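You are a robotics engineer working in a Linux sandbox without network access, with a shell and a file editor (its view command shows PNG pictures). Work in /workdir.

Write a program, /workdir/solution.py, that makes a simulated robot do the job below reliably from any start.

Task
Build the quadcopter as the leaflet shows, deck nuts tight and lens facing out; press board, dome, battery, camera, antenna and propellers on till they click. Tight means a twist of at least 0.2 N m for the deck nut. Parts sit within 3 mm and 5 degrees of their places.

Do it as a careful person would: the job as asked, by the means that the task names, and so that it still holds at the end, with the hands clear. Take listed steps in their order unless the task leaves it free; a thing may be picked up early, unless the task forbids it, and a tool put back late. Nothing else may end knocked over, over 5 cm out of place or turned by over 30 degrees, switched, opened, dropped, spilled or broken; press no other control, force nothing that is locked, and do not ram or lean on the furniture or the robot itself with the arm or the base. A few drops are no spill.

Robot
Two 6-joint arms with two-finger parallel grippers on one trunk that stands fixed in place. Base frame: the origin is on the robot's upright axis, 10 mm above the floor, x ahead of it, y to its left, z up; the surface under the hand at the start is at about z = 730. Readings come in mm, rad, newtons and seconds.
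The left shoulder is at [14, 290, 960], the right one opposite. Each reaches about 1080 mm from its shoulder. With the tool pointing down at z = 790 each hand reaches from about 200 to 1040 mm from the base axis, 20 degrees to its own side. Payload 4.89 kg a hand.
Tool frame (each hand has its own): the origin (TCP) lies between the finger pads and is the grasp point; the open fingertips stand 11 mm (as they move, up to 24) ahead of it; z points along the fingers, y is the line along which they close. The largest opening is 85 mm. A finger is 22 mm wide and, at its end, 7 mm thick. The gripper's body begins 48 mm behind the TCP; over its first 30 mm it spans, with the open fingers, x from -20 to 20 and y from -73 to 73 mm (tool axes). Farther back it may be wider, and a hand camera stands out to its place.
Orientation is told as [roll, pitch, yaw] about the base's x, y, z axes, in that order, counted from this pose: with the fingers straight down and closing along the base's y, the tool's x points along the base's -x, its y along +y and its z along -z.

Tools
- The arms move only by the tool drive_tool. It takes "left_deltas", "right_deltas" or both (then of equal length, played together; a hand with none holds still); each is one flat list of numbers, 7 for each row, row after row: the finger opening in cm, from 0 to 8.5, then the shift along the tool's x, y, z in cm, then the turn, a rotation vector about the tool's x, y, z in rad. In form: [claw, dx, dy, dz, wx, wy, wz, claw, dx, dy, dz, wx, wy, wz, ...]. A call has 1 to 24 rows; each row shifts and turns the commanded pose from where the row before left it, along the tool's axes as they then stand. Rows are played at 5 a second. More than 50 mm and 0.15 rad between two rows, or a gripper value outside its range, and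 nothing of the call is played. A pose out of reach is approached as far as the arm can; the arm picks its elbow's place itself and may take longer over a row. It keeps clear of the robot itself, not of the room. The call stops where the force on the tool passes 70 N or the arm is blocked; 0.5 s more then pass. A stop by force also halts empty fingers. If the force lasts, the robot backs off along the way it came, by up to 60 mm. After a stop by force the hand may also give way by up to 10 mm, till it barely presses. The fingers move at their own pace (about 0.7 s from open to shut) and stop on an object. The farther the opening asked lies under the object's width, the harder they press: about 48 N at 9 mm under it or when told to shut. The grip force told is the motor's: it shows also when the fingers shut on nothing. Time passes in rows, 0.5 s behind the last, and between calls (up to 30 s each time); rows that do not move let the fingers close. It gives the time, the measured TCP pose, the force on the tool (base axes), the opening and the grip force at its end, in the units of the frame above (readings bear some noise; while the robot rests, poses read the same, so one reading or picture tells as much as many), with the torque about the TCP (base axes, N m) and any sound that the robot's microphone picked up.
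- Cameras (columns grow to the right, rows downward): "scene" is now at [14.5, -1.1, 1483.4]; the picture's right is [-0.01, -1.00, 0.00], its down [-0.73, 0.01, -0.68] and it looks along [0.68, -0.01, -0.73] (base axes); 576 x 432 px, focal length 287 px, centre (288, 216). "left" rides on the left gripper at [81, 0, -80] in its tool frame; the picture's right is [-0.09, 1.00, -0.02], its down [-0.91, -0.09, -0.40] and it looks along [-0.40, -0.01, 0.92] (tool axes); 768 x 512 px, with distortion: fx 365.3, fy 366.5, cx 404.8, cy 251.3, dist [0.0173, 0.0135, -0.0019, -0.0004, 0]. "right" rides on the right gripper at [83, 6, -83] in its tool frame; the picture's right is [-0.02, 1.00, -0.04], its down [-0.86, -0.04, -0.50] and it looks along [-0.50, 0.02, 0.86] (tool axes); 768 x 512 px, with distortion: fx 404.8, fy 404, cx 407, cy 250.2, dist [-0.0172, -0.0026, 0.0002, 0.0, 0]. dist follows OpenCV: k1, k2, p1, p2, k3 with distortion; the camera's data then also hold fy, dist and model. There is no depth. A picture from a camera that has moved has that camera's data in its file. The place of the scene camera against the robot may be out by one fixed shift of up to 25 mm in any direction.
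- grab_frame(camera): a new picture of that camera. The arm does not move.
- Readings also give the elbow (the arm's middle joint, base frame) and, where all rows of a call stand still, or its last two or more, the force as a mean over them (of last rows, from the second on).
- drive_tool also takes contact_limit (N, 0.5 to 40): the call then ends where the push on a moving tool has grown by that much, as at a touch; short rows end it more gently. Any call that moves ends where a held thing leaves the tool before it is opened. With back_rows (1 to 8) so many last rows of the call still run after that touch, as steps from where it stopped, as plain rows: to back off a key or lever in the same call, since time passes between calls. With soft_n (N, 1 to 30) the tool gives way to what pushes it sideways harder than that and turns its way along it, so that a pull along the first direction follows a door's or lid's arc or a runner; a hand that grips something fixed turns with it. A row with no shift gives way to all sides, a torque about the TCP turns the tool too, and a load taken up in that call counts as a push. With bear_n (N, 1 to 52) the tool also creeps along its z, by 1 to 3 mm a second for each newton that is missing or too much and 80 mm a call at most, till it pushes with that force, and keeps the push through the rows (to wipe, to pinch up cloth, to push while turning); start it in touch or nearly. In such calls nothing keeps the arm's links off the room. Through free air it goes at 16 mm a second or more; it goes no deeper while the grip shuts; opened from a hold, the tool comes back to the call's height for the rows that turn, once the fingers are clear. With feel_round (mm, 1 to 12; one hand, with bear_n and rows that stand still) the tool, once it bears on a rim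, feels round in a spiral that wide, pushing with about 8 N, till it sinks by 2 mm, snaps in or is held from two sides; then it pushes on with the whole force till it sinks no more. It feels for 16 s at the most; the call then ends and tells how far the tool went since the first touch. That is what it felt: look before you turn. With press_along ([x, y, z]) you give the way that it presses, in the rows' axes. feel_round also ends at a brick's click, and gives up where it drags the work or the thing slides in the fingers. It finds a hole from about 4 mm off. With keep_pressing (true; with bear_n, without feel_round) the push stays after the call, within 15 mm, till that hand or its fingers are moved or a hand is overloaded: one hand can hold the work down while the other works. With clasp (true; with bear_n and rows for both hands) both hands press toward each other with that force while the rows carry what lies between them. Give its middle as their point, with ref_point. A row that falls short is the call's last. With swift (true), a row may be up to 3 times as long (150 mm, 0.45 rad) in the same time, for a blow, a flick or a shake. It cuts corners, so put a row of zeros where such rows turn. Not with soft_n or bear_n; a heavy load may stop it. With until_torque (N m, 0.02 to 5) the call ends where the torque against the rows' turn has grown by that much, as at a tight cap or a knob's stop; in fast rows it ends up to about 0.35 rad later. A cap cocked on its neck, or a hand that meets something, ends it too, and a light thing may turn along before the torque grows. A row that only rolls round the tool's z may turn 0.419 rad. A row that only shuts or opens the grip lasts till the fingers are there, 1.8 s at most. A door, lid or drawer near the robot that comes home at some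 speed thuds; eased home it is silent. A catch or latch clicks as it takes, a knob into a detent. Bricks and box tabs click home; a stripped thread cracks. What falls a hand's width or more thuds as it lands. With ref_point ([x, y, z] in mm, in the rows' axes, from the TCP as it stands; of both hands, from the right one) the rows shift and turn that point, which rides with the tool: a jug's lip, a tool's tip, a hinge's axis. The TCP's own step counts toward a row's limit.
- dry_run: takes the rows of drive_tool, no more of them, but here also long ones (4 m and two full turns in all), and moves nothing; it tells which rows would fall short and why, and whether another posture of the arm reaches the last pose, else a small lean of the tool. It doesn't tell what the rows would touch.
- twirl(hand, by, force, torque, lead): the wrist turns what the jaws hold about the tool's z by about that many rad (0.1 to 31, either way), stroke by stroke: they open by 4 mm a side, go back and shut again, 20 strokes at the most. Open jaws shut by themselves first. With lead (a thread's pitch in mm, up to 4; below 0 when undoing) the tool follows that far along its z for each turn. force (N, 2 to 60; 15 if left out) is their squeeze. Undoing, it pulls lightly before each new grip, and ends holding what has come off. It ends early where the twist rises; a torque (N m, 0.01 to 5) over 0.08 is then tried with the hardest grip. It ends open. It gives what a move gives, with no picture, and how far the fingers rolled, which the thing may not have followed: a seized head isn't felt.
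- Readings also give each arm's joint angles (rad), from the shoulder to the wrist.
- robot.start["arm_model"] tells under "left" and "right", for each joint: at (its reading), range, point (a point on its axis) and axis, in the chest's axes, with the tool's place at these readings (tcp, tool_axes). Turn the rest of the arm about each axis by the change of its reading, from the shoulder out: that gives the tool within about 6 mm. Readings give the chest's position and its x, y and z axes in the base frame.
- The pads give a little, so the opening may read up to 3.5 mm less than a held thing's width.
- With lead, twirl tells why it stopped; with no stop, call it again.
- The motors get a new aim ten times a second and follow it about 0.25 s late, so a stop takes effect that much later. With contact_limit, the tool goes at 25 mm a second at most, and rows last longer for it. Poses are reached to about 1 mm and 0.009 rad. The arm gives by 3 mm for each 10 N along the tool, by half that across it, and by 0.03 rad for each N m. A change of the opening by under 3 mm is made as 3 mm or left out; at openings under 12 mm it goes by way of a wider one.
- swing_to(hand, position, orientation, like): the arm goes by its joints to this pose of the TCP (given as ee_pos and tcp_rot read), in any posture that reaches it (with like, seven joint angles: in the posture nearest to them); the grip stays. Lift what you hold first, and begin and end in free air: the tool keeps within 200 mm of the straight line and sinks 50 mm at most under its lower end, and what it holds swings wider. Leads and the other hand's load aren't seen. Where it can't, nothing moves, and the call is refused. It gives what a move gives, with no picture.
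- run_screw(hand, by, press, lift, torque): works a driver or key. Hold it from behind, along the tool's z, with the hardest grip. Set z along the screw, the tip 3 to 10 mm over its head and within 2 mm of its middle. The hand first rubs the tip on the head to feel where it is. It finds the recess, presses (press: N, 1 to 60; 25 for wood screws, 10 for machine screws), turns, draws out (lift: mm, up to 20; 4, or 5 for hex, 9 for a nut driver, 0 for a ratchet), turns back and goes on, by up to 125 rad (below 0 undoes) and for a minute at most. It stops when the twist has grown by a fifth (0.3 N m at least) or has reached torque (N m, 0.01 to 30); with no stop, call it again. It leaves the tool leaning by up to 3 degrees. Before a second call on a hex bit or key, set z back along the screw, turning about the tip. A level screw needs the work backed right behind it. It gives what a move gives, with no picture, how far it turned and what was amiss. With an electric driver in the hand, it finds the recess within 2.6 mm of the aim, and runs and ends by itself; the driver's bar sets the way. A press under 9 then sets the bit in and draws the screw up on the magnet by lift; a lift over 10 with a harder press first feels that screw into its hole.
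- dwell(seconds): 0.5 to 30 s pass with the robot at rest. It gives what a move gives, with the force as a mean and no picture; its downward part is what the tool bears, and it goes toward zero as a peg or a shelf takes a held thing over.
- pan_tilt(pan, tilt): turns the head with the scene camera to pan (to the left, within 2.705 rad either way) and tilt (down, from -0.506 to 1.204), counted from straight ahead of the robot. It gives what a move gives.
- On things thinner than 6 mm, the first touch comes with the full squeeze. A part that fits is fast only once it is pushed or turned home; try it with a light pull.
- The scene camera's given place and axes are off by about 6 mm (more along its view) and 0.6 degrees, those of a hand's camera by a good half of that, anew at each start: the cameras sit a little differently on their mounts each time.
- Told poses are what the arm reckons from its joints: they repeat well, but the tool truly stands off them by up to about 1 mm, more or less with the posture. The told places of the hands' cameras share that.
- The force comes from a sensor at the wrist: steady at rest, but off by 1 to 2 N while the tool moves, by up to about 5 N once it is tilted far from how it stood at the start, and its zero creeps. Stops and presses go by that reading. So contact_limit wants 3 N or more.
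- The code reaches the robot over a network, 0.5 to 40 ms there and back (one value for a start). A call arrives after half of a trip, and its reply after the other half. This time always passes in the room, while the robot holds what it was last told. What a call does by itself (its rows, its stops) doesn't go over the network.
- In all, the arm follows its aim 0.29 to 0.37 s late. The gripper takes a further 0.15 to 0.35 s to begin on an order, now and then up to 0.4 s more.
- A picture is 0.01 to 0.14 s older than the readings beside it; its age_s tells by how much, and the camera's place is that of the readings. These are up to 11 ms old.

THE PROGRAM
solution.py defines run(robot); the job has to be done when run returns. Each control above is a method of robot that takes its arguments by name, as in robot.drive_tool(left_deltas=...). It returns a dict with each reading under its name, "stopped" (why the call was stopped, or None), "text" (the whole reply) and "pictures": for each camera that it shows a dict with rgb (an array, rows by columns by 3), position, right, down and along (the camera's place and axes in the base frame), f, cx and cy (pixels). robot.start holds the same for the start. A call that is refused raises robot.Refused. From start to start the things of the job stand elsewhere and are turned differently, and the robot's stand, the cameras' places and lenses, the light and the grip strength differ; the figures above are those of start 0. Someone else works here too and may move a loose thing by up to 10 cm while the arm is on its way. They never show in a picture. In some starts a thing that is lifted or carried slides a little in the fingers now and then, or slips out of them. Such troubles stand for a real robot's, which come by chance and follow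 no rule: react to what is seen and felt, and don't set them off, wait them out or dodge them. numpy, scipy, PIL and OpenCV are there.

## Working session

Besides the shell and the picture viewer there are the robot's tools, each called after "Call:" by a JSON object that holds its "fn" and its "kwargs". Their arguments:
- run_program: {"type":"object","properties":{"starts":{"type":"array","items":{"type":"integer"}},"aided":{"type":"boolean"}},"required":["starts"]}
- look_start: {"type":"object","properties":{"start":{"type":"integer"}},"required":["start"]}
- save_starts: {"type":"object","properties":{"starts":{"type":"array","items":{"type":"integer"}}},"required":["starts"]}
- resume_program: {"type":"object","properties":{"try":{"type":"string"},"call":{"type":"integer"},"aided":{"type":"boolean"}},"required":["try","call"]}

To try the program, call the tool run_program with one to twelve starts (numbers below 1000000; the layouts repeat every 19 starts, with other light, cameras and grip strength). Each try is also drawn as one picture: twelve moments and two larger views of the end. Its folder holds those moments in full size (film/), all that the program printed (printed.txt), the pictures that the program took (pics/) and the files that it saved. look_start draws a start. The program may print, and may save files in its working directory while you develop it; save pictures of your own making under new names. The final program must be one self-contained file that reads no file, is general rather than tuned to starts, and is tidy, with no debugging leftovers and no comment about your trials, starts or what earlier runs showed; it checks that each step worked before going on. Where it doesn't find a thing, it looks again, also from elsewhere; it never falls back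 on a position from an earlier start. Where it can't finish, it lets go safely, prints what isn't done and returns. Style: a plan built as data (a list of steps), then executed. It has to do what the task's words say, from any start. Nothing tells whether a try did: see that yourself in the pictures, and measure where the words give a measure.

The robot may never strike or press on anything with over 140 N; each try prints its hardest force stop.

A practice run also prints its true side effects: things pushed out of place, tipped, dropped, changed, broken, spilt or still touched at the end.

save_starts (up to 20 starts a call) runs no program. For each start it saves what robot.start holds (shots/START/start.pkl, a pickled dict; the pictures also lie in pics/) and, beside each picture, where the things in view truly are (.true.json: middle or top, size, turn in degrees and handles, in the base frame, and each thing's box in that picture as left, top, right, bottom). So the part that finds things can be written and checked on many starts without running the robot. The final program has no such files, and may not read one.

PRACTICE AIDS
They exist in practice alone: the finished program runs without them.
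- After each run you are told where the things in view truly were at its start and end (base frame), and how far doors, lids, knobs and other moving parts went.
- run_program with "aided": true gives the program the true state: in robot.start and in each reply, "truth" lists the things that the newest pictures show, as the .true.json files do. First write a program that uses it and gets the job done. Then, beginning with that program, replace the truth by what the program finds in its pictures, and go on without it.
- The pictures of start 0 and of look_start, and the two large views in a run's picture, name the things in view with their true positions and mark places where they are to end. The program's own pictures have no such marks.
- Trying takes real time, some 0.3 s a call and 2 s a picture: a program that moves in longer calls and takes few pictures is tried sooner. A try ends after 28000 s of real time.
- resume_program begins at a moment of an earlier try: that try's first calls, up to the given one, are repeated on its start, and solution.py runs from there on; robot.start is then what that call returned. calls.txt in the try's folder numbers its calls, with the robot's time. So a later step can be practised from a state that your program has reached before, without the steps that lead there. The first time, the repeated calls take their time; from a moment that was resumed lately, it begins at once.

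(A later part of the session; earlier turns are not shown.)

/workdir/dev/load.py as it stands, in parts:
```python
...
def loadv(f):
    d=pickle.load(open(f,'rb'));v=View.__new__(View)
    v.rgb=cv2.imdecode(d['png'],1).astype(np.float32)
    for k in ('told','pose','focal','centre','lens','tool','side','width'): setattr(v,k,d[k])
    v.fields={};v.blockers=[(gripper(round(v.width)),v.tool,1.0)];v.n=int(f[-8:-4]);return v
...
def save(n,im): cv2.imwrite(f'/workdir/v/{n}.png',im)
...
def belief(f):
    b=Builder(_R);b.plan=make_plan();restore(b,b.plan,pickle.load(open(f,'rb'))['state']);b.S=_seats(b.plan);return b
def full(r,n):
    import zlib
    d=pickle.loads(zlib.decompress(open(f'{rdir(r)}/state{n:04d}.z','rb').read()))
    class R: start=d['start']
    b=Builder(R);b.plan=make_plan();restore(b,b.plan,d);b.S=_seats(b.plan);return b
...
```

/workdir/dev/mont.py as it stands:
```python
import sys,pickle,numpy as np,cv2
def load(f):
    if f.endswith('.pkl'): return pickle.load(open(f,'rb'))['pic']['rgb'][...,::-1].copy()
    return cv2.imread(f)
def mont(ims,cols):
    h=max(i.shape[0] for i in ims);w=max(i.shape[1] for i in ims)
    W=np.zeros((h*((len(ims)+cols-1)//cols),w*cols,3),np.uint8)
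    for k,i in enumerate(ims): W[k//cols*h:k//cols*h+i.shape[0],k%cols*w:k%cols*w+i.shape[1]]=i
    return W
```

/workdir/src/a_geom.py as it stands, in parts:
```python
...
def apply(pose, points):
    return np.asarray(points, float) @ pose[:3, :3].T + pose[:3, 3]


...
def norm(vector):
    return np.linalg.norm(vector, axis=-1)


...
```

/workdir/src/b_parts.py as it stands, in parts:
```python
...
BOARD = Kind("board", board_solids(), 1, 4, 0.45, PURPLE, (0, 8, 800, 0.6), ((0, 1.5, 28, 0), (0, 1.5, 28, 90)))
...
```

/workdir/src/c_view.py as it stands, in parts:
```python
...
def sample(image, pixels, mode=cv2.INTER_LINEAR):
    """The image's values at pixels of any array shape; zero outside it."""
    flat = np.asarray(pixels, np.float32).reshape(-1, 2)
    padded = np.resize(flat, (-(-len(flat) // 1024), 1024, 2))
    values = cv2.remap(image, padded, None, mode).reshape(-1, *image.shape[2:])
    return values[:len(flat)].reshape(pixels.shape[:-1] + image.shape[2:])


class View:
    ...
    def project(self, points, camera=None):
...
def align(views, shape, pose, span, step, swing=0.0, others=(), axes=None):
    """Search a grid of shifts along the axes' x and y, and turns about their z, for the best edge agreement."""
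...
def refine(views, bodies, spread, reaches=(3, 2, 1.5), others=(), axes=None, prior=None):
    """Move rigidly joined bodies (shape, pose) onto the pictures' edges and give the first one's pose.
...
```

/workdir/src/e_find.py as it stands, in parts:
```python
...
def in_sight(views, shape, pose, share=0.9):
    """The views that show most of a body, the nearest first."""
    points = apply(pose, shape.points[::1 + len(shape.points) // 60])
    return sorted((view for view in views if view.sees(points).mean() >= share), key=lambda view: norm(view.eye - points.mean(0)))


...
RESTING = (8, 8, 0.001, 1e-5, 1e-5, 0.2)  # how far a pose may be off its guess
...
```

```bash
cd /workdir && cat dev/dbg.py dev/build.py dev/load.py dev/see.py dev/lg dev/exp5.py dev/drops.py dev/p2.py; ls runs; cat dev/tab.txt | head -30
```

```text
import pickle as _pk, time as _tm, zlib as _zl, base64 as _b64, traceback as _tb
_C=[0];CANDS=[];_SB=[0]
_LOG=open('log.txt','w')
def dbg(*a):
    with np.printoptions(suppress=True,precision=2,linewidth=250):
        print(f'[{_C[0]}]',' '.join(' '.join(str(round(float(x),2) if isinstance(x,(float,np.floating)) and abs(x-.95)>.06 else round(float(x),3) if isinstance(x,(float,np.floating)) else x) for x in a).split()),flush=True,file=_LOG)
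def dbg_reply(h,r):
    _C[0]+=1
    ex={k:v for k,v in r.items() if k in ('heard','fingers rolled','strokes') or (k not in h.robot.start and 'allow' not in k and 'mean force' not in k and k!='truth' and not k.startswith('stopped in'))}
    dbg('.',h.side[0],r['clock'],h.reading('ee_pos'),'F',h.force,'Tz',h.reading('torque')[2],'w',h.width,r[h.side+'_grasp_force'],(r['stopped'] or '').split(': ',1)[-1][:90],ex or '')
def dbg_view(h,v):
    _C[0]+=1;v.n=_C[0]
    _pk.dump(dict(png=cv2.imencode('.png',v.rgb.astype(np.uint8))[1],told=v.told,pose=v.pose,focal=v.focal,centre=v.centre,lens=v.lens,tool=v.tool,width=h.width,side=h.side,state=_light()),open(f'v{_C[0]:04d}.pkl','wb'))
def P6(T): return np.r_[T[:3,3],np.degrees(rotvec(T))]
def dbg_table(b):
    tb=b.table
    im=np.zeros(GRID.shape[:2]+(3,),np.uint8);im[tb.mat]=90;im[b.site]=140;im[tb.wall<0]=(0,0,120);im[tb.clutter<0]=(0,160,255);im[tb.boxes<0]=(255,0,160)
    for p in tb.parts:
        for s in p.shape.solids: paint(im,apply(p.pose,s),(0,255,0))
    cv2.imwrite(f'map{_C[0]:04d}.png',im)
    dbg('STOCK',len(tb.parts)-1,'of',len(b.loose),[(p.kind.name,round(p.score,2),p.rests) for p in tb.parts if p.score<SURE or not p.rests])
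_B=[None,None]
def _part(p): return p and (p.kind.name,p.pose,p.rests,p.score)
def _light():
    b,plan=_B
    if b is None: return None
    idx=lambda s:[st.seat for st in plan].index(s)
    return dict(z=b.table.z,scale=b.table.scale,parts=[_part(p) for p in b.table.parts],fitted=[(_sid(s,plan),p) for s,p in b.fitted.items()],fast=[_sid(s,plan) for s in b.fast],held=[_part(h.held) for h in b.hands])
def _seats(plan): return list(dict.fromkeys(st.seat for st in plan if st.seat))
def _sid(s,plan): return _seats(plan).index(s)
def _full(b,tag):
    tb=b.table
    d=dict(_light(),tag=tag,call=_C[0],start={k:v for k,v in b.hands[0].robot.start.items() if k not in('truth',)},maps=[np.packbits(m) for m in (tb.mat,tb.wall<0,tb.clutter<0,tb.boxes<0,b.site)],
      hands=[{k:({a:c for a,c in v.items() if a not in('pictures','truth')} if k=='reply' else v) for k,v in vars(h).items() if k not in('robot','chain','held','parking')} for h in b.hands])
    d['start']['pictures']={k:dict(v,rgb=np.zeros((2,2,3),np.uint8)) for k,v in d['start']['pictures'].items()}
    open(f'state{_C[0]:04d}.z','wb').write(_zl.compress(_pk.dumps(d)))
def restore(b,plan,d):
    K={k.name:k for k in (FRAME,*LOOSE)};tb=b.table=Table(d['z'],d['scale']);S=_seats(plan)
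    mk=lambda p:p and Part(K[p[0]],tb.shapes[K[p[0]]],*p[1:])
    tb.parts=[mk(p) for p in d['parts']];b.frame=([p for p in tb.parts if p.kind is FRAME]+[None])[0]
    for i,p in d['fitted']: b.record(S[i],b.frame.pose@p)
    b.fast={S[i] for i in d['fast']}
    for h,p in zip(b.hands,d['held']): h.held=mk(p)
    if 'maps' in d:
        m=[np.unpackbits(x)[:tb.mat.size].reshape(tb.mat.shape)>0 for x in d['maps']]
        tb.mat,b.site=m[0],m[4];tb.wall,tb.clutter,tb.boxes=map(distances,m[1:4])
        for h,v in zip(b.hands,d['hands']): vars(h).update(v)
def dbg_mark(b,tag,*a): _full(b,tag);dbg('MARK',tag)
class Quit(Exception): pass
def dbg_setback():
    _SB[0]+=1
    if _SB[0]>=OPT.get('setbacks',99): raise Quit
def dbg_step(b,plan,i):
    _B[:]=b,plan
    if RESUME and i==0:
        restore(b,plan,RESUME);_C[0]=RESUME['call']
        if 'experiment' in globals(): experiment(b,plan);raise Quit
    if RESUME and i<OPT.get('first',RESUME['tag']) or i in OPT.get('skip',()): return True
    _full(b,i);dbg('=====',i,plan[i].text,'cpu',_tm.process_time())
    if i>=OPT.get('until',99): raise Quit
_run=run
def run(robot):
    global RESUME
    if RESUME:
        RESUME=_pk.loads(_zl.decompress(_b64.b64decode(RESUME)));real=robot
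        class R:
            start=RESUME['start']
            def __getattr__(s,k): return getattr(real,k)
        robot=R()
    try: _run(robot)
    except Quit: pass
    dbg('END')
"""build.py [final] [state=path] [exp=file] [until=N] [setbacks=N] [skip=..] [first=N]"""
import sys,glob,base64
a=dict(x.split('=',1) if '=' in x else (x,1) for x in sys.argv[1:])
s=''.join(open(f).read() for f in sorted(glob.glob('/workdir/src/*.py')))
if 'final' in a: s=''.join(l for l in s.splitlines(True) if '#DBG' not in l)
else:
    st=a.pop('state',None);ex=a.pop('exp',None)
    s+=f"\nOPT={ {k:eval(v) for k,v in a.items()} }\nRESUME={base64.b64encode(open(st,'rb').read()) if st else None!r}\n"+open('/workdir/dev/dbg.py').read()+(open(ex).read() if ex else '')
compile(s,'solution.py','exec');open('/workdir/solution.py','w').write(s);print(len(s.splitlines()),'lines')
import os
os.environ['OMP_NUM_THREADS']='1';os.environ['OPENBLAS_NUM_THREADS']='1'
import glob,time
for _f in sorted(glob.glob('/workdir/src/*.py')): exec(compile(open(_f).read(),_f,'exec'))
exec(open('/workdir/dev/tools.py').read())
def dbg(*a): print(*[round(float(x),3) if isinstance(x,(float,np.floating)) else x for x in a])
def P6(T): return np.r_[T[:3,3],np.degrees(rotvec(T))]
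def loadv(f):
    d=pickle.load(open(f,'rb'));v=View.__new__(View)
    v.rgb=cv2.imdecode(d['png'],1).astype(np.float32)
    for k in ('told','pose','focal','centre','lens','tool','side','width'): setattr(v,k,d[k])
    v.fields={};v.blockers=[(gripper(round(v.width)),v.tool,1.0)];v.n=int(f[-8:-4]);return v
def loadrun(d):
    log,seen=pickle.load(open(d+'/log.pkl','rb'));V={}
    for k,n in log: V.setdefault(k,[]).append(loadv(f'{d}/v{n:04d}.pkl'))
    T={}
    for t in seen: T[(t['name'],*t['centre'])]=t
    return V,list(T.values())
def save(n,im): cv2.imwrite(f'/workdir/v/{n}.png',im)
def bgr(v): return np.ascontiguousarray(v.rgb[...,::-1]).astype(np.uint8)
_src=open('/workdir/dev/dbg.py').read()
exec(_src[_src.index('def _seats'):_src.index('def _full')]+_src[_src.index('def restore'):_src.index('def dbg_mark')])
CANDS=[]
def rdir(r): return glob.glob(f'/workdir/runs/{r}*')[0]
class _R: start=pickle.load(open('/workdir/shots/0/start.pkl','rb'))
def at(r,n):
    """view n of run r and the builder's belief at the next picture"""
    d=rdir(r);v=loadv(f'{d}/v{n:04d}.pkl');return v,belief(f'{d}/v{n:04d}.pkl')
def belief(f):
    b=Builder(_R);b.plan=make_plan();restore(b,b.plan,pickle.load(open(f,'rb'))['state']);b.S=_seats(b.plan);return b
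def full(r,n):
    import zlib
    d=pickle.loads(zlib.decompress(open(f'{rdir(r)}/state{n:04d}.z','rb').read()))
    class R: start=d['start']
    b=Builder(R);b.plan=make_plan();restore(b,b.plan,d);b.S=_seats(b.plan);return b
def shown(v,b,k=1):
    im=cv2.resize(bgr(v),None,fx=k,fy=k,interpolation=cv2.INTER_CUBIC)
    B=[(p.shape,p.pose,(0,255,0)) for p in b.table.parts]+[(h.held.shape,v.tool@h.held.pose,(255,0,255)) for h in b.hands if h.held]
    for s,p,c in B:
        for u in v.trace(s,p,v.edges_of(s,p,[(a,q,0) for a,q,_ in B if q is not p]))[0]: cv2.circle(im,tuple(int(x) for x in ((u+.5)*k-.5)*4),2,c,-1,cv2.LINE_AA,2)
    return im
"""see.py run n [n...] [z=zoom] [raw] [c=x,y]"""
exec(open('/workdir/dev/load.py').read())
A=sys.argv[2:];k=float(([a[2:] for a in A if a.startswith('z=')]+[1])[0]);c=eval(([a[2:] for a in A if a.startswith('c=')]+['407,290'])[0]);ims=[]
for n in [int(a) for a in A if a.isdigit()]:
    v,b=at(sys.argv[1],n);im=cv2.resize(bgr(v),None,fx=k,fy=k,interpolation=cv2.INTER_CUBIC) if 'raw' in A else shown(v,b,k)
    if k>1: x,y=int(c[0]*k),int(c[1]*k);im=im[max(0,y-256):y+256,max(0,x-256):x+256]
    ims.append(im)
save('m1',mont(ims,min(len(ims),3 if k>1 else 2)))
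#!/bin/bash
# lg run from to
awk -F'[][]' -v a=$2 -v b=$3 '$2>=a && $2<=b' /workdir/runs/$1*/log.txt | cut -c1-${4:-170}
def experiment(b,plan):
    rng=np.random.default_rng(OPT['seed']);out=[]
    for seat in [_seats(plan)[i] for i in OPT['seats']]:
        try:
            way=b.fetch(seat);hand=way.hand
            b.travel(hand,b.over(hand,way.goal@inverse(hand.held.pose)))
            off=rng.normal(size=2)*rng.choice([2,5,12])
            top=b.over(hand,way.goal@inverse(hand.held.pose));low=shift(z=seat.lead+8)@way.goal@inverse(hand.held.pose)
            t=rng.uniform(0,1)
            hand.feel(shift(*off,t*(top-low)[2,3])@low)
            hand.held=None;hand.grip(hand.held_width+8);hand.rise(40)
            dbg('DROP',seat.kind.name,off,t)
            place=way.goal[:3,3]
            angles = (-1.5, 0), (-0.7, -0.4), (0, 0.25), (0.7, -0.4), (1.5, 0)
            place=apply(way.goal,way.part.shape.middle)
            vs=b.look_from(hand,[b.viewpoint(hand,place,*p) for p in angles])
            hand.take(hand.robot.dwell(seconds=.5))
            out.append((seat.kind.name,place,[v.n for v in vs],hand.reply.get('truth')))
        except Setback as e:
            dbg('SB',e)
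            for h in b.hands: h.held=None;h.resync();h.rise(50)
    _pk.dump(out,open('drops.pkl','wb'))
exec(open('/workdir/dev/load.py').read())
r=sys.argv[1];ims=[]
for name,place,ns,truth in pickle.load(open(rdir(r)+'/drops.pkl','rb')):
    for n in ns[1:3]:
        v=loadv(f'{rdir(r)}/v{n:04d}.pkl');x,y=v.project(place).astype(int);im=np.pad(bgr(v),((128,128),(128,128),(0,0)))
        ims.append(im[y:y+256,x:x+256])
print(truth[-1])
save('m1',mont(ims,6))
exec(open('/workdir/dev/load.py').read())
C=pickle.load(open('dev/C.pkl','rb'));ims=[];S={}
def truth_of(p,T):
    w=p.kind.name.split()
    c=[t for t in T if all(x in t['name'] for x in w) and 'rest' not in t['name']]
    return min([norm(np.array(t['centre'][:2])-p.middle[:2]) for t in c],default=99)
def draw(tb):
    im=np.zeros(GRID.shape[:2]+(3,),np.uint8);im[tb.mat]=90;im[tb.wall<0]=(0,0,120);im[tb.clutter<0]=(0,160,255);im[tb.boxes<0]=(255,0,160)
    for p in tb.parts:
        for s in p.shape.solids: paint(im,apply(p.pose,s),(0,255,0))
    return im
for d in sorted(glob.glob('runs/010*')):
    V,T=loadrun(d);t0=time.time();CANDS=[]
    for v in V['survey']: v.pose=v.told@C[d,v.side][0]
    _,fr,sc=C[d,'right'];tb=Table(fr[2,3],sc)
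    sheets=[Sheet(v,tb.z) for v in V['survey']];tb.outline(sheets)
    tb.parts.append(Part(FRAME,tb.shapes[FRAME],fr));tb.spot([k for k in LOOSE for _ in range(k.count)],sheets);tb.outline(sheets)
    tb.chart(sheets);ims.append(draw(tb))
    print(d,len(tb.parts),round(time.time()-t0),len(CANDS),[(p.kind.name,round(p.score,2),p.middle[:2].round()) for p in tb.parts if truth_of(p,T)>2.5])
    for k in LOOSE:
        a=S.setdefault(k.name,([],[]))
        a[0].extend(round(p.score,2) for p in tb.parts if p.kind is k and truth_of(p,T)<2.5)
        a[1].extend(round(p.score,2) for p in CANDS if p.kind is k and truth_of(p,T)>6 and all(norm(p.middle-q.middle)>6 or q.kind is not k for q in tb.parts))
for k,(a,b) in S.items(): print(k,sorted(a)[:6],'false',sorted(b)[::-1][:5])
save('m1',mont(ims,2))
002_start1
003_start0
004_start0
005_start0
006_start0
007_start0
008_start0
009_start0
010_start21
010_start23
010_start25
010_start32
010_start33
010_start34
011_start0
012_start0
013_start20
014_start20
015_start20
016_start0
016_start22
016_start24
016_start26
017_start0
018_start0
019_start0
020_start0
021_start0
022_start0
023_start0
024_start0
start 0 16
   clear dome         [572, -195, 747] [49, 49, 33] -22 0 [730, 763] 
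   deck nut           [650, 262, 737] [20, 20, 14] 72 0 [730, 744] 
   deck nut           [885, 273, 737] [20, 20, 14] -125 0 [730, 744] 
   deck plate         [676, -112, 738] [55, 100, 15] -135 0 [730, 745] 
   flight battery     [741, -334, 741] [55, 23, 20] 108 0 [730, 751] 
   flight board       [847, 103, 736] [27, 27, 11] -124 0 [730, 741] 
   flight camera      [778, -211, 741] [20, 28, 21] -100 0 [730, 752] 
   quadcopter frame   [844, -77, 746] [68, 182, 32] 83 0 [730, 762] 
   red motor arm      [692, 376, 747] [105, 27, 45] 64 9 [717, 777] 
   red motor arm      [770, 58, 747] [105, 27, 45] -91 9 [717, 777] 
   red propeller      [513, -283, 738] [88, 16, 16] -89 0 [730, 746] 
   red propeller      [837, -304, 738] [88, 16, 16] -93 0 [730, 746] 
   stub antenna       [632, -422, 737] [15, 15, 33] 111 94 [729, 745] 
   yellow motor arm   [547, 11, 747] [105, 27, 45] 92 9 [717, 777] 
   yellow motor arm   [676, 31, 747] [105, 27, 45] -19 9 [717, 777] 
   yellow propeller   [680, -250, 738] [88, 16, 16] -25 0 [730, 746] 
start 1 16
   clear dome         [500, -472, 758] [50, 50, 34] -176 0 [741, 775] 
   deck nut           [505, -626, 748] [20, 20, 14] -174 0 [741, 755] 
   deck nut           [656, -18, 748] [20, 20, 14] -118 0 [741, 755] 
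   deck plate         [539, -61, 749] [55, 101, 15] -160 0 [741, 756] 
   flight battery     [430, -501, 752] [55, 24, 21] 5 0 [741, 762] 
   flight board       [724, -240, 747] [28, 28, 11] 24 0 [741, 752] 
   flight camera      [529, -565, 752] [20, 29, 22] -14 0 [741, 763] 
   quadcopter frame   [655, -160, 757] [69, 184, 32] -99 0 [741, 773] 
   red motor arm      [527, -202, 759] [107, 28, 45] -91 9 [728, 789] 
   red motor arm      [654, 181, 759] [107, 28, 45] 169 9 [728, 789] 
   red propeller      [719, -476, 750] [89, 16, 16] -123 0 [741, 758] 
   red propeller      [771, -300, 750] [89, 16, 16] -5 0 [741, 758] 
```

View /workdir/start0/pics/000_scene.png

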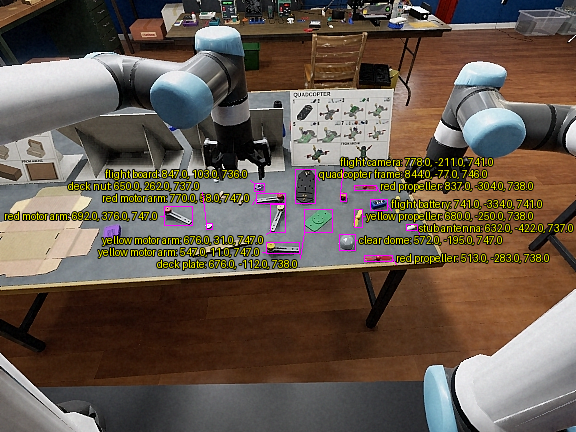

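```bash
cd /workdir && grep -h "INSPECT" runs/0{16,17,18,19,20,21,22,23}*/log.txt | cut -c1-120 | awk '{k=$3" "$4; if(c[$3]++<7) print}' ; grep -h "SETBACK" runs/*/log.txt | cut -c1-150; cat dev/tools.py
```

```text
[108] INSPECT yellow arm 1.27 [-0.01 0.23 0.39 -0.08 0.08 -0.4 ] 0.28
[130] INSPECT red arm 1.19 [-0.01 -0.1 -0.45 0.02 0.01 0.3 ] -0.14
[151] INSPECT yellow arm 0.962 [ 0.01 -0.16 -0.21 -0.09 -0.06 0.66] -0.32
[171] INSPECT red arm 1.17 [-0.01 -0.23 -0.19 0.03 -0.05 0.32] 0.32
[203] INSPECT deck plate 1.05 [ 0.01 -0.26 0.49 -0.12 0.22 -0.13] -179.94
[81] INSPECT yellow arm 1.22 [-0.01 -0.15 0.1 -0.09 0.06 0.55] -0.24
[104] INSPECT red arm 1.2 [-0. 0.17 0.04 0.05 0.05 0.01] 0.13
[126] INSPECT yellow arm 0.96 [ 0.01 -0.07 0.04 0.07 -0.1 -0.36] -0.03
[148] INSPECT red arm 1.18 [-0.01 0.14 0.14 0.05 -0. -0.5 ] 0.21
[83] INSPECT yellow arm 1.21 [-0.02 -0.08 -0.19 0. -0. -0.08] 0.17
[103] INSPECT red arm 1.19 [0.06 0.03 0.27 0. 0.3 0.09] -0.19
[122] INSPECT yellow arm 1.24 [-0.01 -0.04 -0.21 -0.05 -0.02 0.02] 0.04
[145] INSPECT red arm 0.3 [ 0.01 -0.68 -0.41 -0.01 -0.04 1.05] -3.5
[298] INSPECT deck plate 1.13 [ 0.05 0.14 -0.02 0.02 0.22 0.06] 0.05
[97] INSPECT yellow arm 1.07 [-0.01 -0.14 0.07 0.02 0.16 0.05] 0.21
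[116] INSPECT red arm 1.05 [ 0. -0.15 -0.21 0.03 0.09 -0.12] 0.11
[305] INSPECT deck nut 1.15 [ 0. -0.01 -0.25 0.02 -0.02 -0.08] 65.52
[438] INSPECT deck nut 0.997 [ 0. 0. 4.91 0.01 -0.02 0.01] 177.63
[221] INSPECT deck nut 1.05 [-0.01 0.03 5.08 -0.04 -0.03 0.09] -30.1
[298] INSPECT deck nut 1.13 [-0. 0. 0.65 -0.02 -0.01 -0.19] -30.1
[318] INSPECT deck nut 1.05 [ 0. -0. 4.88 0.01 -0.02 -0.02] -150.36
[432] INSPECT board 1.16 [-0.03 0. 1. -0.03 -0.01 -0.64] -89.95
[440] INSPECT board 1.22 [-0.01 -0. 0.17 -0.01 -0.01 -0.29] -90.16
[476] INSPECT dome 1.21 [-0.01 0.01 0.55 0.03 0.04 -0.83] -150.17
[519] INSPECT battery 1.09 [ 0.02 0.01 1.48 -0.02 0.01 -0.59] -179.49
[529] INSPECT battery 1.05 [ 0.03 -0.01 0.46 -0.05 0.05 -0.46] -179.49
[548] INSPECT camera 0.61 [ 0.01 0.14 1.94 -0.03 -0.02 -1.68] 0.922
[557] INSPECT camera 0.62 [ 0.01 0.07 0.49 -0.01 -0.04 -0.86] 0.922
[238] INSPECT antenna 0.968 [-0.03 0.05 1.51 -0.02 -0.01 0.91] -120.1
[250] INSPECT antenna 0.87 [ 0.01 -0.01 1.88 0.01 -0.02 -0.19] -120.1
[238] INSPECT antenna 1.01 [ 0. -0.01 1.39 0.01 0. 0.23] -119.94
[268] INSPECT antenna 1.07 [-0. 0.01 0.51 -0.01 0. 0.68] -119.94
[223] INSPECT camera 1.09 [-0. -0.01 1.59 0.01 -0.01 0.1 ] 0.36
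[236] INSPECT camera 0.34 [ 0.01 -0.17 0.68 0.01 -0.01 2.14] 0.36
[273] INSPECT antenna 0.941 [-0.02 0.04 1.35 -0.01 -0.01 0.13] -120.52
[326] INSPECT antenna 1.16 [ 0.01 0. 0.62 -0.02 -0.02 -0.37] -120.52
[73] SETBACK set out the frame something is in the way of the red arm
[297] SETBACK lay a red arm on the frame the red arm does not go on to its seat
[158] SETBACK lay a red arm on the frame the red arm has slipped out of the fingers
[199] SETBACK lay a red arm on the frame something is in the way of the red arm
[243] SETBACK lay a deck plate on the frame the right hand did not get where it was sent (stopped in row 9 (right hand): the held thing left the tool;
[227] SETBACK screw a deck nut on the quadcopter is not where it was
[256] SETBACK screw a deck nut on the frame is not to be seen
[286] SETBACK screw a deck nut on the frame is not to be seen
[162] SETBACK lay a deck plate on the frame the deck plate has slipped out of the fingers
[245] SETBACK lay a deck plate on the frame no deck plate is to be seen
[327] SETBACK lay a deck plate on the frame no deck plate is to be seen
[172] SETBACK lay a deck plate on the frame the quadcopter is not where it was
[232] SETBACK lay a deck plate on the frame the quadcopter is not where it was
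[322] SETBACK screw a deck nut on the quadcopter is not where it was
[161] SETBACK lay a deck plate on the frame the fingers met something on their way to the deck plate
[196] SETBACK lay a deck plate on the frame the fingers met something on their way to the deck plate
[231] SETBACK lay a deck plate on the frame the fingers met something on their way to the deck plate
[243] SETBACK screw a deck nut on the quadcopter is not where it was
[283] SETBACK screw a deck nut on something is in the way of the deck nut
[440] SETBACK set the board on its seat the left hand did not get where it was sent (it fell short)
[339] SETBACK screw a deck nut on the quadcopter is not where it was
[568] SETBACK set the antenna on its seat something is in the way of the antenna
[654] SETBACK set the antenna on its seat no antenna is to be seen
[736] SETBACK set the antenna on its seat no antenna is to be seen
import pickle,glob,inspect,sys,json
sys.path.append('/workdir/dev')
from mont import mont
np.set_printoptions(suppress=True,precision=2,linewidth=200)
def overlay(v,bodies,size=400,pad=8,dots=True):
    px=[v.trace(s,p,v.edges_of(s,p))[0] for s,p in bodies]
    a=np.vstack(px)
    if len(a)==0: return np.zeros((size,size,3),np.uint8)
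    c=(a.min(0)+a.max(0))/2;r=(a.max(0)-a.min(0)).max()/2+pad;k=size/2/r
    M=np.array([[k,0,size/2-k*c[0]],[0,k,size/2-k*c[1]]])
    im=cv2.warpAffine(np.ascontiguousarray(v.rgb[...,::-1]).clip(0,255).astype(np.uint8),M,(size,size),flags=cv2.INTER_CUBIC)
    for q,col in zip(px,itertools.cycle([(255,0,255),(0,255,0),(255,255,0),(0,128,255)])):
        for u in q@M[:,:2].T+M[:,2]:
            if dots: cv2.circle(im,(int(round(u[0]*4)),int(round(u[1]*4))),3,col,-1,cv2.LINE_AA,2)
    return im
```

```bash
cd /workdir && cat > dev/b1.py <<'E'
exec(open('/workdir/dev/load.py').read())
ims=[]
def rect(v,pose,sc,z,hx,hy,k=6):
    g=np.stack(np.meshgrid(np.arange(-hx,hx,1/k),np.arange(hy,-hy,-1/k)),-1)
    return sample(v.rgb,v.project(apply(pose,sc*np.dstack([g,np.full(g.shape[:2],z)]))),cv2.INTER_CUBIC).clip(0,255)[...,::-1].astype(np.uint8)
import re
for d in sorted(glob.glob('runs/0[12]*')):
    if not os.path.exists(d+'/log.txt'): continue
    for l in open(d+'/log.txt'):
        m=re.match(r'\[(\d+)\] follow (board|battery) ',l)
        if m:
            n=int(m[1]);fs=sorted(glob.glob(d+'/v*.pkl'));f=f'{d}/v{n:04d}.pkl';i=fs.index(f)
            b=belief(fs[i+1]);v=loadv(f)
            p=[p for p in b.table.parts if p.kind.name==m[2]]
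            if p: ims.append(rect(v,p[0].pose,b.table.scale,*((8.6,16,16,8) if m[2]=='board' else (21,32,32,4))))
save('m1',mont(ims[:12],6))
E
python dev/b1.py; ls v | head -50
```

```text
a.png
all.png
b.png
m1.png
m2.png
```

View /workdir/v/m1.png

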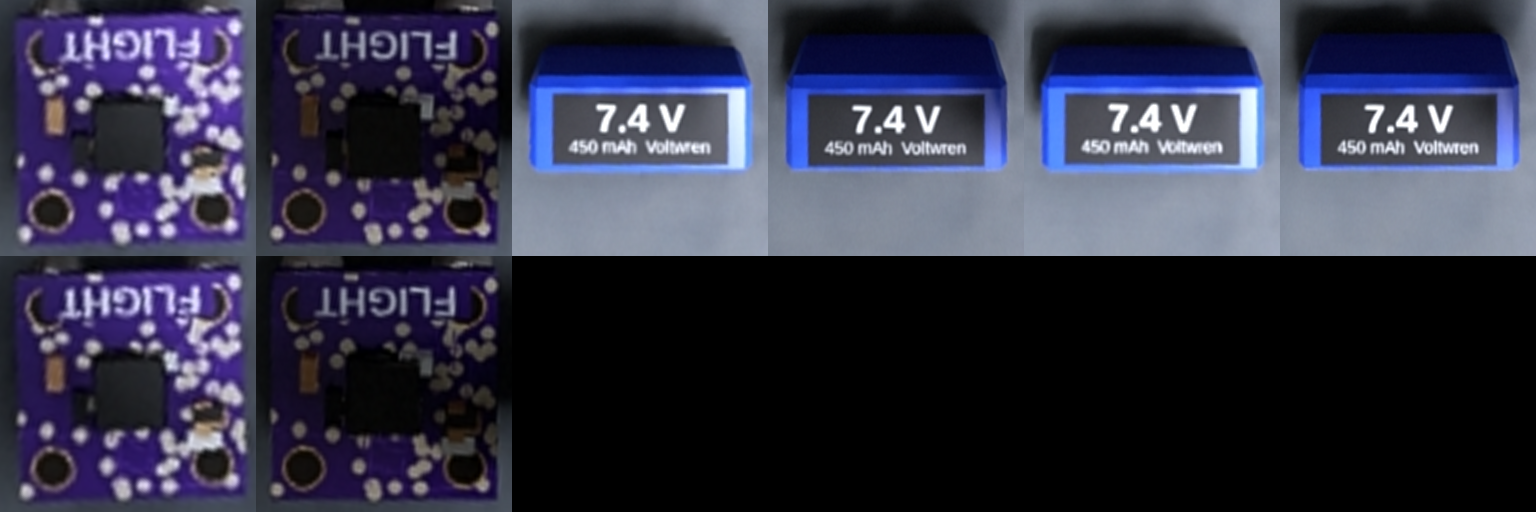

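```bash
cd /workdir && cat > dev/b2.py <<'E'
exec(open('/workdir/dev/load.py').read())
ims=[]
def rect(v,pose,sc,z,hx,hy,k=6):
    g=np.stack(np.meshgrid(np.arange(-hx,hx,1/k),np.arange(hy,-hy,-1/k)),-1)
    return sample(v.rgb,v.project(apply(pose,sc*np.dstack([g,np.full(g.shape[:2],z)]))),cv2.INTER_CUBIC).clip(0,255)[...,::-1].astype(np.uint8)
for d in sorted(glob.glob('runs/016*')+glob.glob('runs/013*')):
    fs=sorted(glob.glob(d+'/v*.pkl'))
    for f in fs[22:26]:
        try: b=belief(f);p=[p for p in b.table.parts if p.kind is BOARD][0];break
        except Exception as e: p=None
    if p is None: print(d,'none');continue
    V=in_sight([loadv(f) for f in fs[22:]],p.shape,p.pose)[:3]
    for v in V:
        q=refine([v],[(p.shape,align([v],p.shape,p.pose,5,1,.05))],RESTING)
        ims.append(rect(v,q,b.table.scale,8.6,16,16,8));print(d,v.n,norm(v.eye-p.middle))
save('m1',mont(ims,6))
E
python dev/b2.py
```

```text
runs/013_start20 57 243.06331666615205
runs/013_start20 83 388.733670510825
runs/013_start20 98 402.3340863815829
runs/016_start0 none
runs/016_start22 109 254.69011540399146
runs/016_start22 107 272.0920759479988
runs/016_start22 321 429.666032255187
runs/016_start24 113 300.22653383508407
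runs/016_start24 248 393.56279560156696
runs/016_start24 188 393.87625697840485
runs/016_start26 178 379.3311252466195
runs/016_start26 213 380.1063214925542
runs/016_start26 224 420.21487187438214
```

View /workdir/v/m1.png

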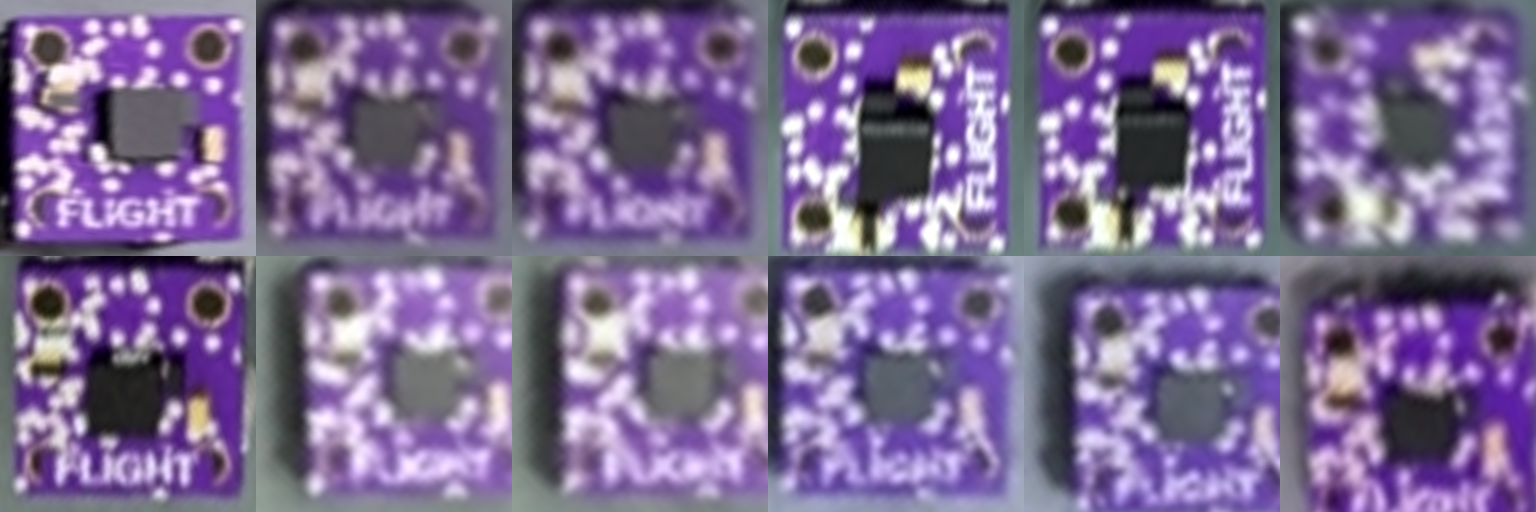

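```bash
cd /workdir && ls runs/002_start1 runs/002_start1/pics | head -60; ls runs/003_start0/pics | head -20; cat dev/mont.py; ls pics | head
```

```text
runs/002_start1:
pics

runs/002_start1/pics:
000_left.json
000_left.png
000_right.json
000_right.png
000_scene.json
000_scene.png
000_left.json
000_left.png
000_right.json
000_right.png
000_scene.json
000_scene.png
003_right.json
003_right.png
006_right.json
006_right.png
008_right.json
008_right.png
010_right.json
010_right.png
012_right.json
012_right.png
016_right.json
016_right.png
018_right.json
018_right.png
import sys,pickle,numpy as np,cv2
def load(f):
    if f.endswith('.pkl'): return pickle.load(open(f,'rb'))['pic']['rgb'][...,::-1].copy()
    return cv2.imread(f)
def mont(ims,cols):
    h=max(i.shape[0] for i in ims);w=max(i.shape[1] for i in ims)
    W=np.zeros((h*((len(ims)+cols-1)//cols),w*cols,3),np.uint8)
    for k,i in enumerate(ims): W[k//cols*h:k//cols*h+i.shape[0],k%cols*w:k%cols*w+i.shape[1]]=i
    return W
```

```bash
cd /workdir && python - <<'E'
import sys;sys.path.append('dev')
from mont import *
import glob
fs=sorted(glob.glob('runs/003_start0/pics/0*right.png'))[:12]
save=mont([cv2.resize(cv2.imread(f),None,fx=.33,fy=.33) for f in fs],6);cv2.imwrite('v/m1.png',save);print(fs)
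E
```

```text
['runs/003_start0/pics/000_right.png', 'runs/003_start0/pics/003_right.png', 'runs/003_start0/pics/006_right.png', 'runs/003_start0/pics/008_right.png', 'runs/003_start0/pics/010_right.png', 'runs/003_start0/pics/012_right.png', 'runs/003_start0/pics/016_right.png', 'runs/003_start0/pics/018_right.png', 'runs/003_start0/pics/021_right.png', 'runs/003_start0/pics/024_right.png', 'runs/003_start0/pics/026_right.png', 'runs/003_start0/pics/029_right.png']
```

View /workdir/v/m1.png

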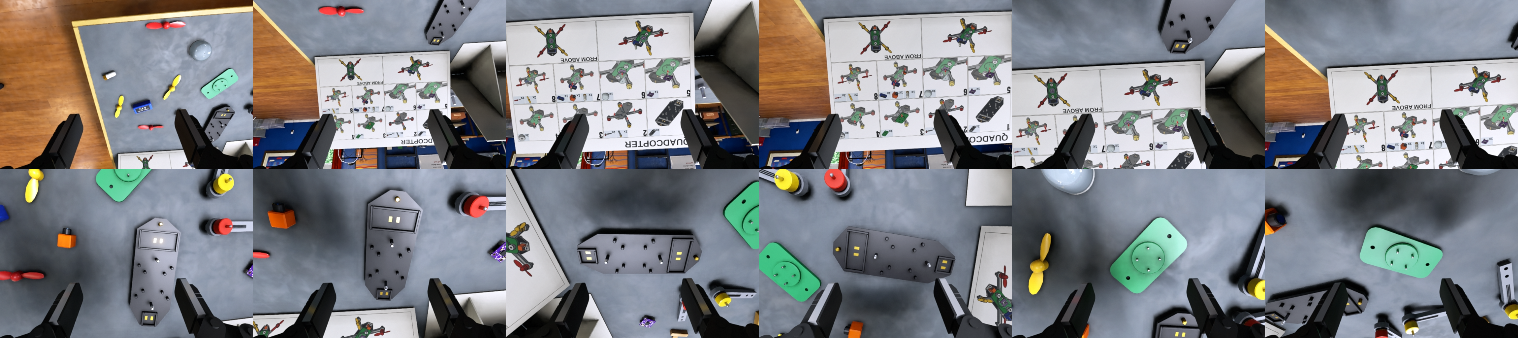

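```bash
cd /workdir && python - <<'E'
import cv2,numpy as np
a=cv2.imread('runs/003_start0/pics/006_right.png')[::-1,::-1]
cv2.imwrite('v/m1.png',np.hstack([cv2.resize(a[320:470,250:430],None,fx=4.5,fy=4.5,interpolation=cv2.INTER_CUBIC),cv2.resize(a[320:470,560:710],None,fx=4.5,fy=4.5,interpolation=cv2.INTER_CUBIC)]))
E
```

```text
(no output)
```

View /workdir/v/m1.png

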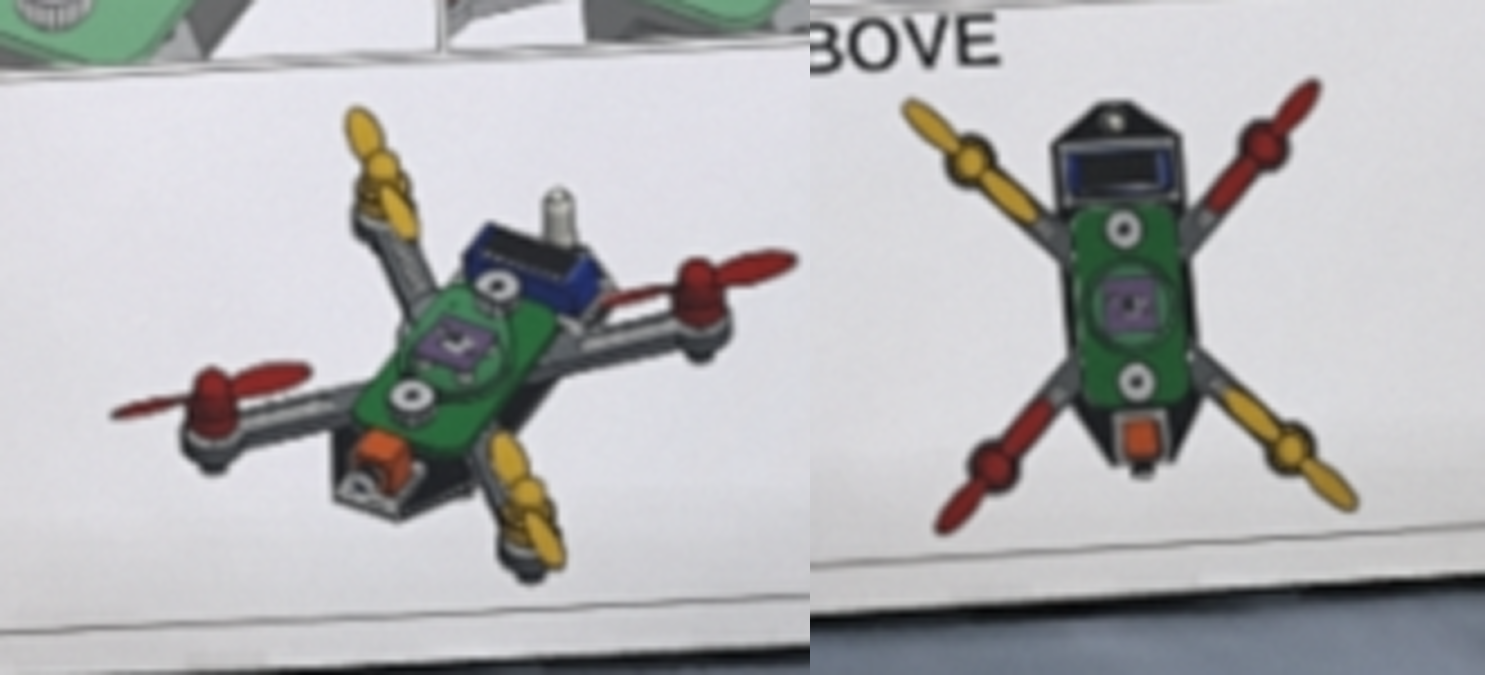

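```bash
cd /workdir && cat > dev/scores.py <<'E'
import re,sys,glob,collections,numpy as np
S=collections.defaultdict(list)
for r in sys.argv[1:]:
  for f in glob.glob(f'/workdir/runs/{r}*/log.txt'):
    st=''
    for l in open(f):
        w=l.split()
        if w[1]=='=====': st=' '.join(w[3:-2]).replace('yellow ','').replace('red ','')
        m=re.match(r'\[\d+\] (follow|regard|INSPECT) ?([a-z ]*?) (-?\d[\d.]*)',l)
        if m: S[m[1],m[2].replace('yellow ','').replace('red ',''),st if m[2] in('frame','') else ''].append(float(m[3]))
for k in sorted(S): print(k,len(S[k]),sorted(S[k])[:5],'med',round(np.median(S[k]),2))
E
python dev/scores.py 016 017 018 019 02; dev/lg 021 470 560 150 | grep -v '\] \. ' | head -70
```

```text
('INSPECT', 'antenna', '') 6 [0.87, 0.941, 0.968, 1.01, 1.07] med 0.99
('INSPECT', 'arm', '') 16 [0.3, 0.96, 0.962, 1.05, 1.07] med 1.19
('INSPECT', 'battery', '') 2 [1.05, 1.09] med 1.07
('INSPECT', 'board', '') 2 [1.16, 1.22] med 1.19
('INSPECT', 'camera', '') 4 [0.34, 0.61, 0.62, 1.09] med 0.62
('INSPECT', 'deck nut', '') 6 [0.997, 1.05, 1.05, 1.13, 1.14] med 1.09
('INSPECT', 'deck plate', '') 2 [1.05, 1.13] med 1.09
('INSPECT', 'dome', '') 1 [1.21] med 1.21
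('INSPECT', 'propeller', '') 5 [0.921, 0.949, 0.959, 1.11, 1.12] med 0.96
('follow', 'antenna', '') 31 [0.7, 0.76, 0.83, 0.84, 0.84] med 1.0
('follow', 'arm', '') 56 [1.04, 1.08, 1.08, 1.08, 1.08] med 1.21
('follow', 'battery', '') 6 [0.88, 0.937, 1.11, 1.15, 1.19] med 1.13
('follow', 'board', '') 6 [0.69, 0.81, 0.82, 0.85, 0.894] med 0.84
('follow', 'camera', '') 9 [1.24, 1.24, 1.25, 1.28, 1.3] med 1.3
('follow', 'deck nut', '') 33 [0.65, 0.77, 0.78, 0.81, 0.87] med 1.09
('follow', 'deck plate', '') 25 [0.913, 0.921, 0.949, 1.03, 1.08] med 1.17
('follow', 'dome', '') 6 [0.5, 0.56, 1.03, 1.08, 1.09] med 1.06
('follow', 'frame', '') 1 [0.962] med 0.96
('follow', 'frame', 'lay a arm on the frame') 49 [0.47, 0.939, 1.08, 1.16, 1.17] med 1.3
('follow', 'frame', 'lay a deck plate on the frame') 34 [0.43, 0.51, 0.51, 0.52, 0.52] med 0.83
('follow', 'frame', 'press the antenna home') 7 [0.982, 1.06, 1.09, 1.18, 1.25] med 1.18
('follow', 'frame', 'press the battery home') 2 [1.27, 1.3] med 1.28
('follow', 'frame', 'press the board home') 2 [1.05, 1.12] med 1.08
('follow', 'frame', 'press the camera home') 4 [0.86, 0.87, 0.88, 0.975] med 0.88
('follow', 'frame', 'press the propeller home') 2 [1.12, 1.18] med 1.15
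('follow', 'frame', 'screw a deck nut on') 79 [0.02, 0.03, 0.04, 0.04, 0.04] med 0.9
('follow', 'frame', 'set a deck nut on its stud') 6 [0.87, 0.895, 0.906, 0.917, 0.978] med 0.91
('follow', 'frame', 'set out the frame') 16 [1.04, 1.1, 1.14, 1.17, 1.18] med 1.2
('follow', 'frame', 'set the antenna on its seat') 15 [0.946, 1.006, 1.04, 1.04, 1.04] med 1.07
('follow', 'frame', 'set the battery on its seat') 7 [1.04, 1.05, 1.1, 1.15, 1.15] med 1.15
('follow', 'frame', 'set the board on its seat') 4 [0.974, 1.006, 1.009, 1.12] med 1.01
('follow', 'frame', 'set the camera on its seat') 6 [0.67, 0.82, 0.84, 0.85, 0.919] med 0.84
('follow', 'frame', 'set the dome on its seat') 6 [1.04, 1.07, 1.08, 1.09, 1.09] med 1.08
('follow', 'frame', 'set the propeller on its seat') 12 [0.86, 0.982, 0.999, 1.05, 1.14] med 1.14
('follow', 'frame', 'tighten that nut') 19 [0.52, 0.68, 0.73, 0.73, 0.76] med 0.83
('follow', 'propeller', '') 24 [0.973, 0.978, 1.02, 1.02, 1.03] med 1.12
('regard', '', '') 1 [0.72] med 0.72
('regard', '', 'lay a arm on the frame') 32 [0.79, 0.948, 1.04, 1.06, 1.09] med 1.13
('regard', '', 'lay a deck plate on the frame') 18 [0.84, 0.87, 0.959, 0.966, 0.972] med 1.14
('regard', '', 'screw a deck nut on') 13 [0.61, 0.72, 0.87, 0.89, 0.89] med 0.9
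('regard', '', 'set a deck nut on its stud') 4 [0.83, 0.913, 0.985, 0.986] med 0.95
('regard', '', 'set out the frame') 7 [1.02, 1.06, 1.08, 1.08, 1.18] med 1.08
('regard', '', 'set the antenna on its seat') 10 [0.65, 0.7, 0.71, 0.76, 0.79] med 0.86
('regard', '', 'set the battery on its seat') 6 [1.009, 1.02, 1.03, 1.03, 1.04] med 1.03
('regard', '', 'set the board on its seat') 2 [1.07, 1.12] med 1.1
('regard', '', 'set the camera on its seat') 4 [0.995, 1.14, 1.24, 1.24] med 1.19
('regard', '', 'set the dome on its seat') 5 [0.61, 0.63, 0.63, 0.65, 0.79] med 0.63
('regard', '', 'set the propeller on its seat') 8 [0.84, 0.917, 0.957, 0.962, 0.964] med 0.96
```

```bash
cd /workdir && grep -l "INSPECT camera 0.61" runs/*/log.txt; grep -l "INSPECT camera 0.34" runs/*/log.txt; grep "follow dome\|regard 0.6" runs/0{19,2}*/log.txt | cut -c1-140;  r=$(grep -l "INSPECT camera 0.61" runs/*/log.txt | cut -c6-8); python dev/see.py $r 548 557 455 z=2
```

```text
runs/020_start0/log.txt
runs/023_start0/log.txt
runs/020_start0/log.txt:[442] follow dome 1.1 [ 0.08 0.34 -0. 0. 0. -0.91] True
runs/020_start0/log.txt:[444] follow dome 1.08 [ 0.01 -0.08 0. 0. 0. 1.67] True
runs/020_start0/log.txt:[447] follow dome 0.56 [ 1.07 1.04 -0. -0. -0. -2.35] True
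runs/020_start0/log.txt:[450] regard 0.61 [ 0.15 -0.01 -0. 0. 0. 0. ]
runs/020_start0/log.txt:[458] regard 0.63 [-0.11 -0.06 0. -0. -0. -0. ]
runs/020_start0/log.txt:[464] regard 0.63 [-0.15 -0.06 0. -0. -0. -0. ]
runs/020_start0/log.txt:[469] regard 0.65 [-0.03 0.01 0. -0. -0. -0. ]
runs/021_start0/log.txt:[213] regard 0.65 [-0.12 -0.01 -0. -0. -0. -0. ]
runs/024_start0/log.txt:[484] follow dome 1.09 [ 0.3 -0.06 -0. -0. 0. 0.73] True
runs/024_start0/log.txt:[486] follow dome 1.03 [ 0.08 0.18 0. 0. -0. 0.4 ] True
runs/024_start0/log.txt:[489] follow dome 0.5 [ 0.08 -0.89 -0. -0. -0. -1.96] TrueTraceback (most recent call last):
  File "/workdir/dev/see.py", line 5, in <module>
    v,b=at(sys.argv[1],n);im=cv2.resize(bgr(v),None,fx=k,fy=k,interpolation=cv2.INTER_CUBIC) if 'raw' in A else shown(v,b,k)
        ~~^^^^^^^^^^^^^^^
  File "<string>", line 28, in at
  File "<string>", line 9, in loadv
FileNotFoundError: [Errno 2] No such file or directory: '/workdir/runs/020_start0/v0455.pkl'
```

```bash
cd /workdir && python dev/see.py 020 548 447 458 z=2 && cp v/m1.png v/a.png && python dev/see.py 020 548 447 458 z=2 raw && python -c "
import cv2,numpy as np
cv2.imwrite('v/m1.png',np.vstack([cv2.imread('v/a.png'),cv2.imread('v/m1.png')]))"
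```

```text
(no output)
```

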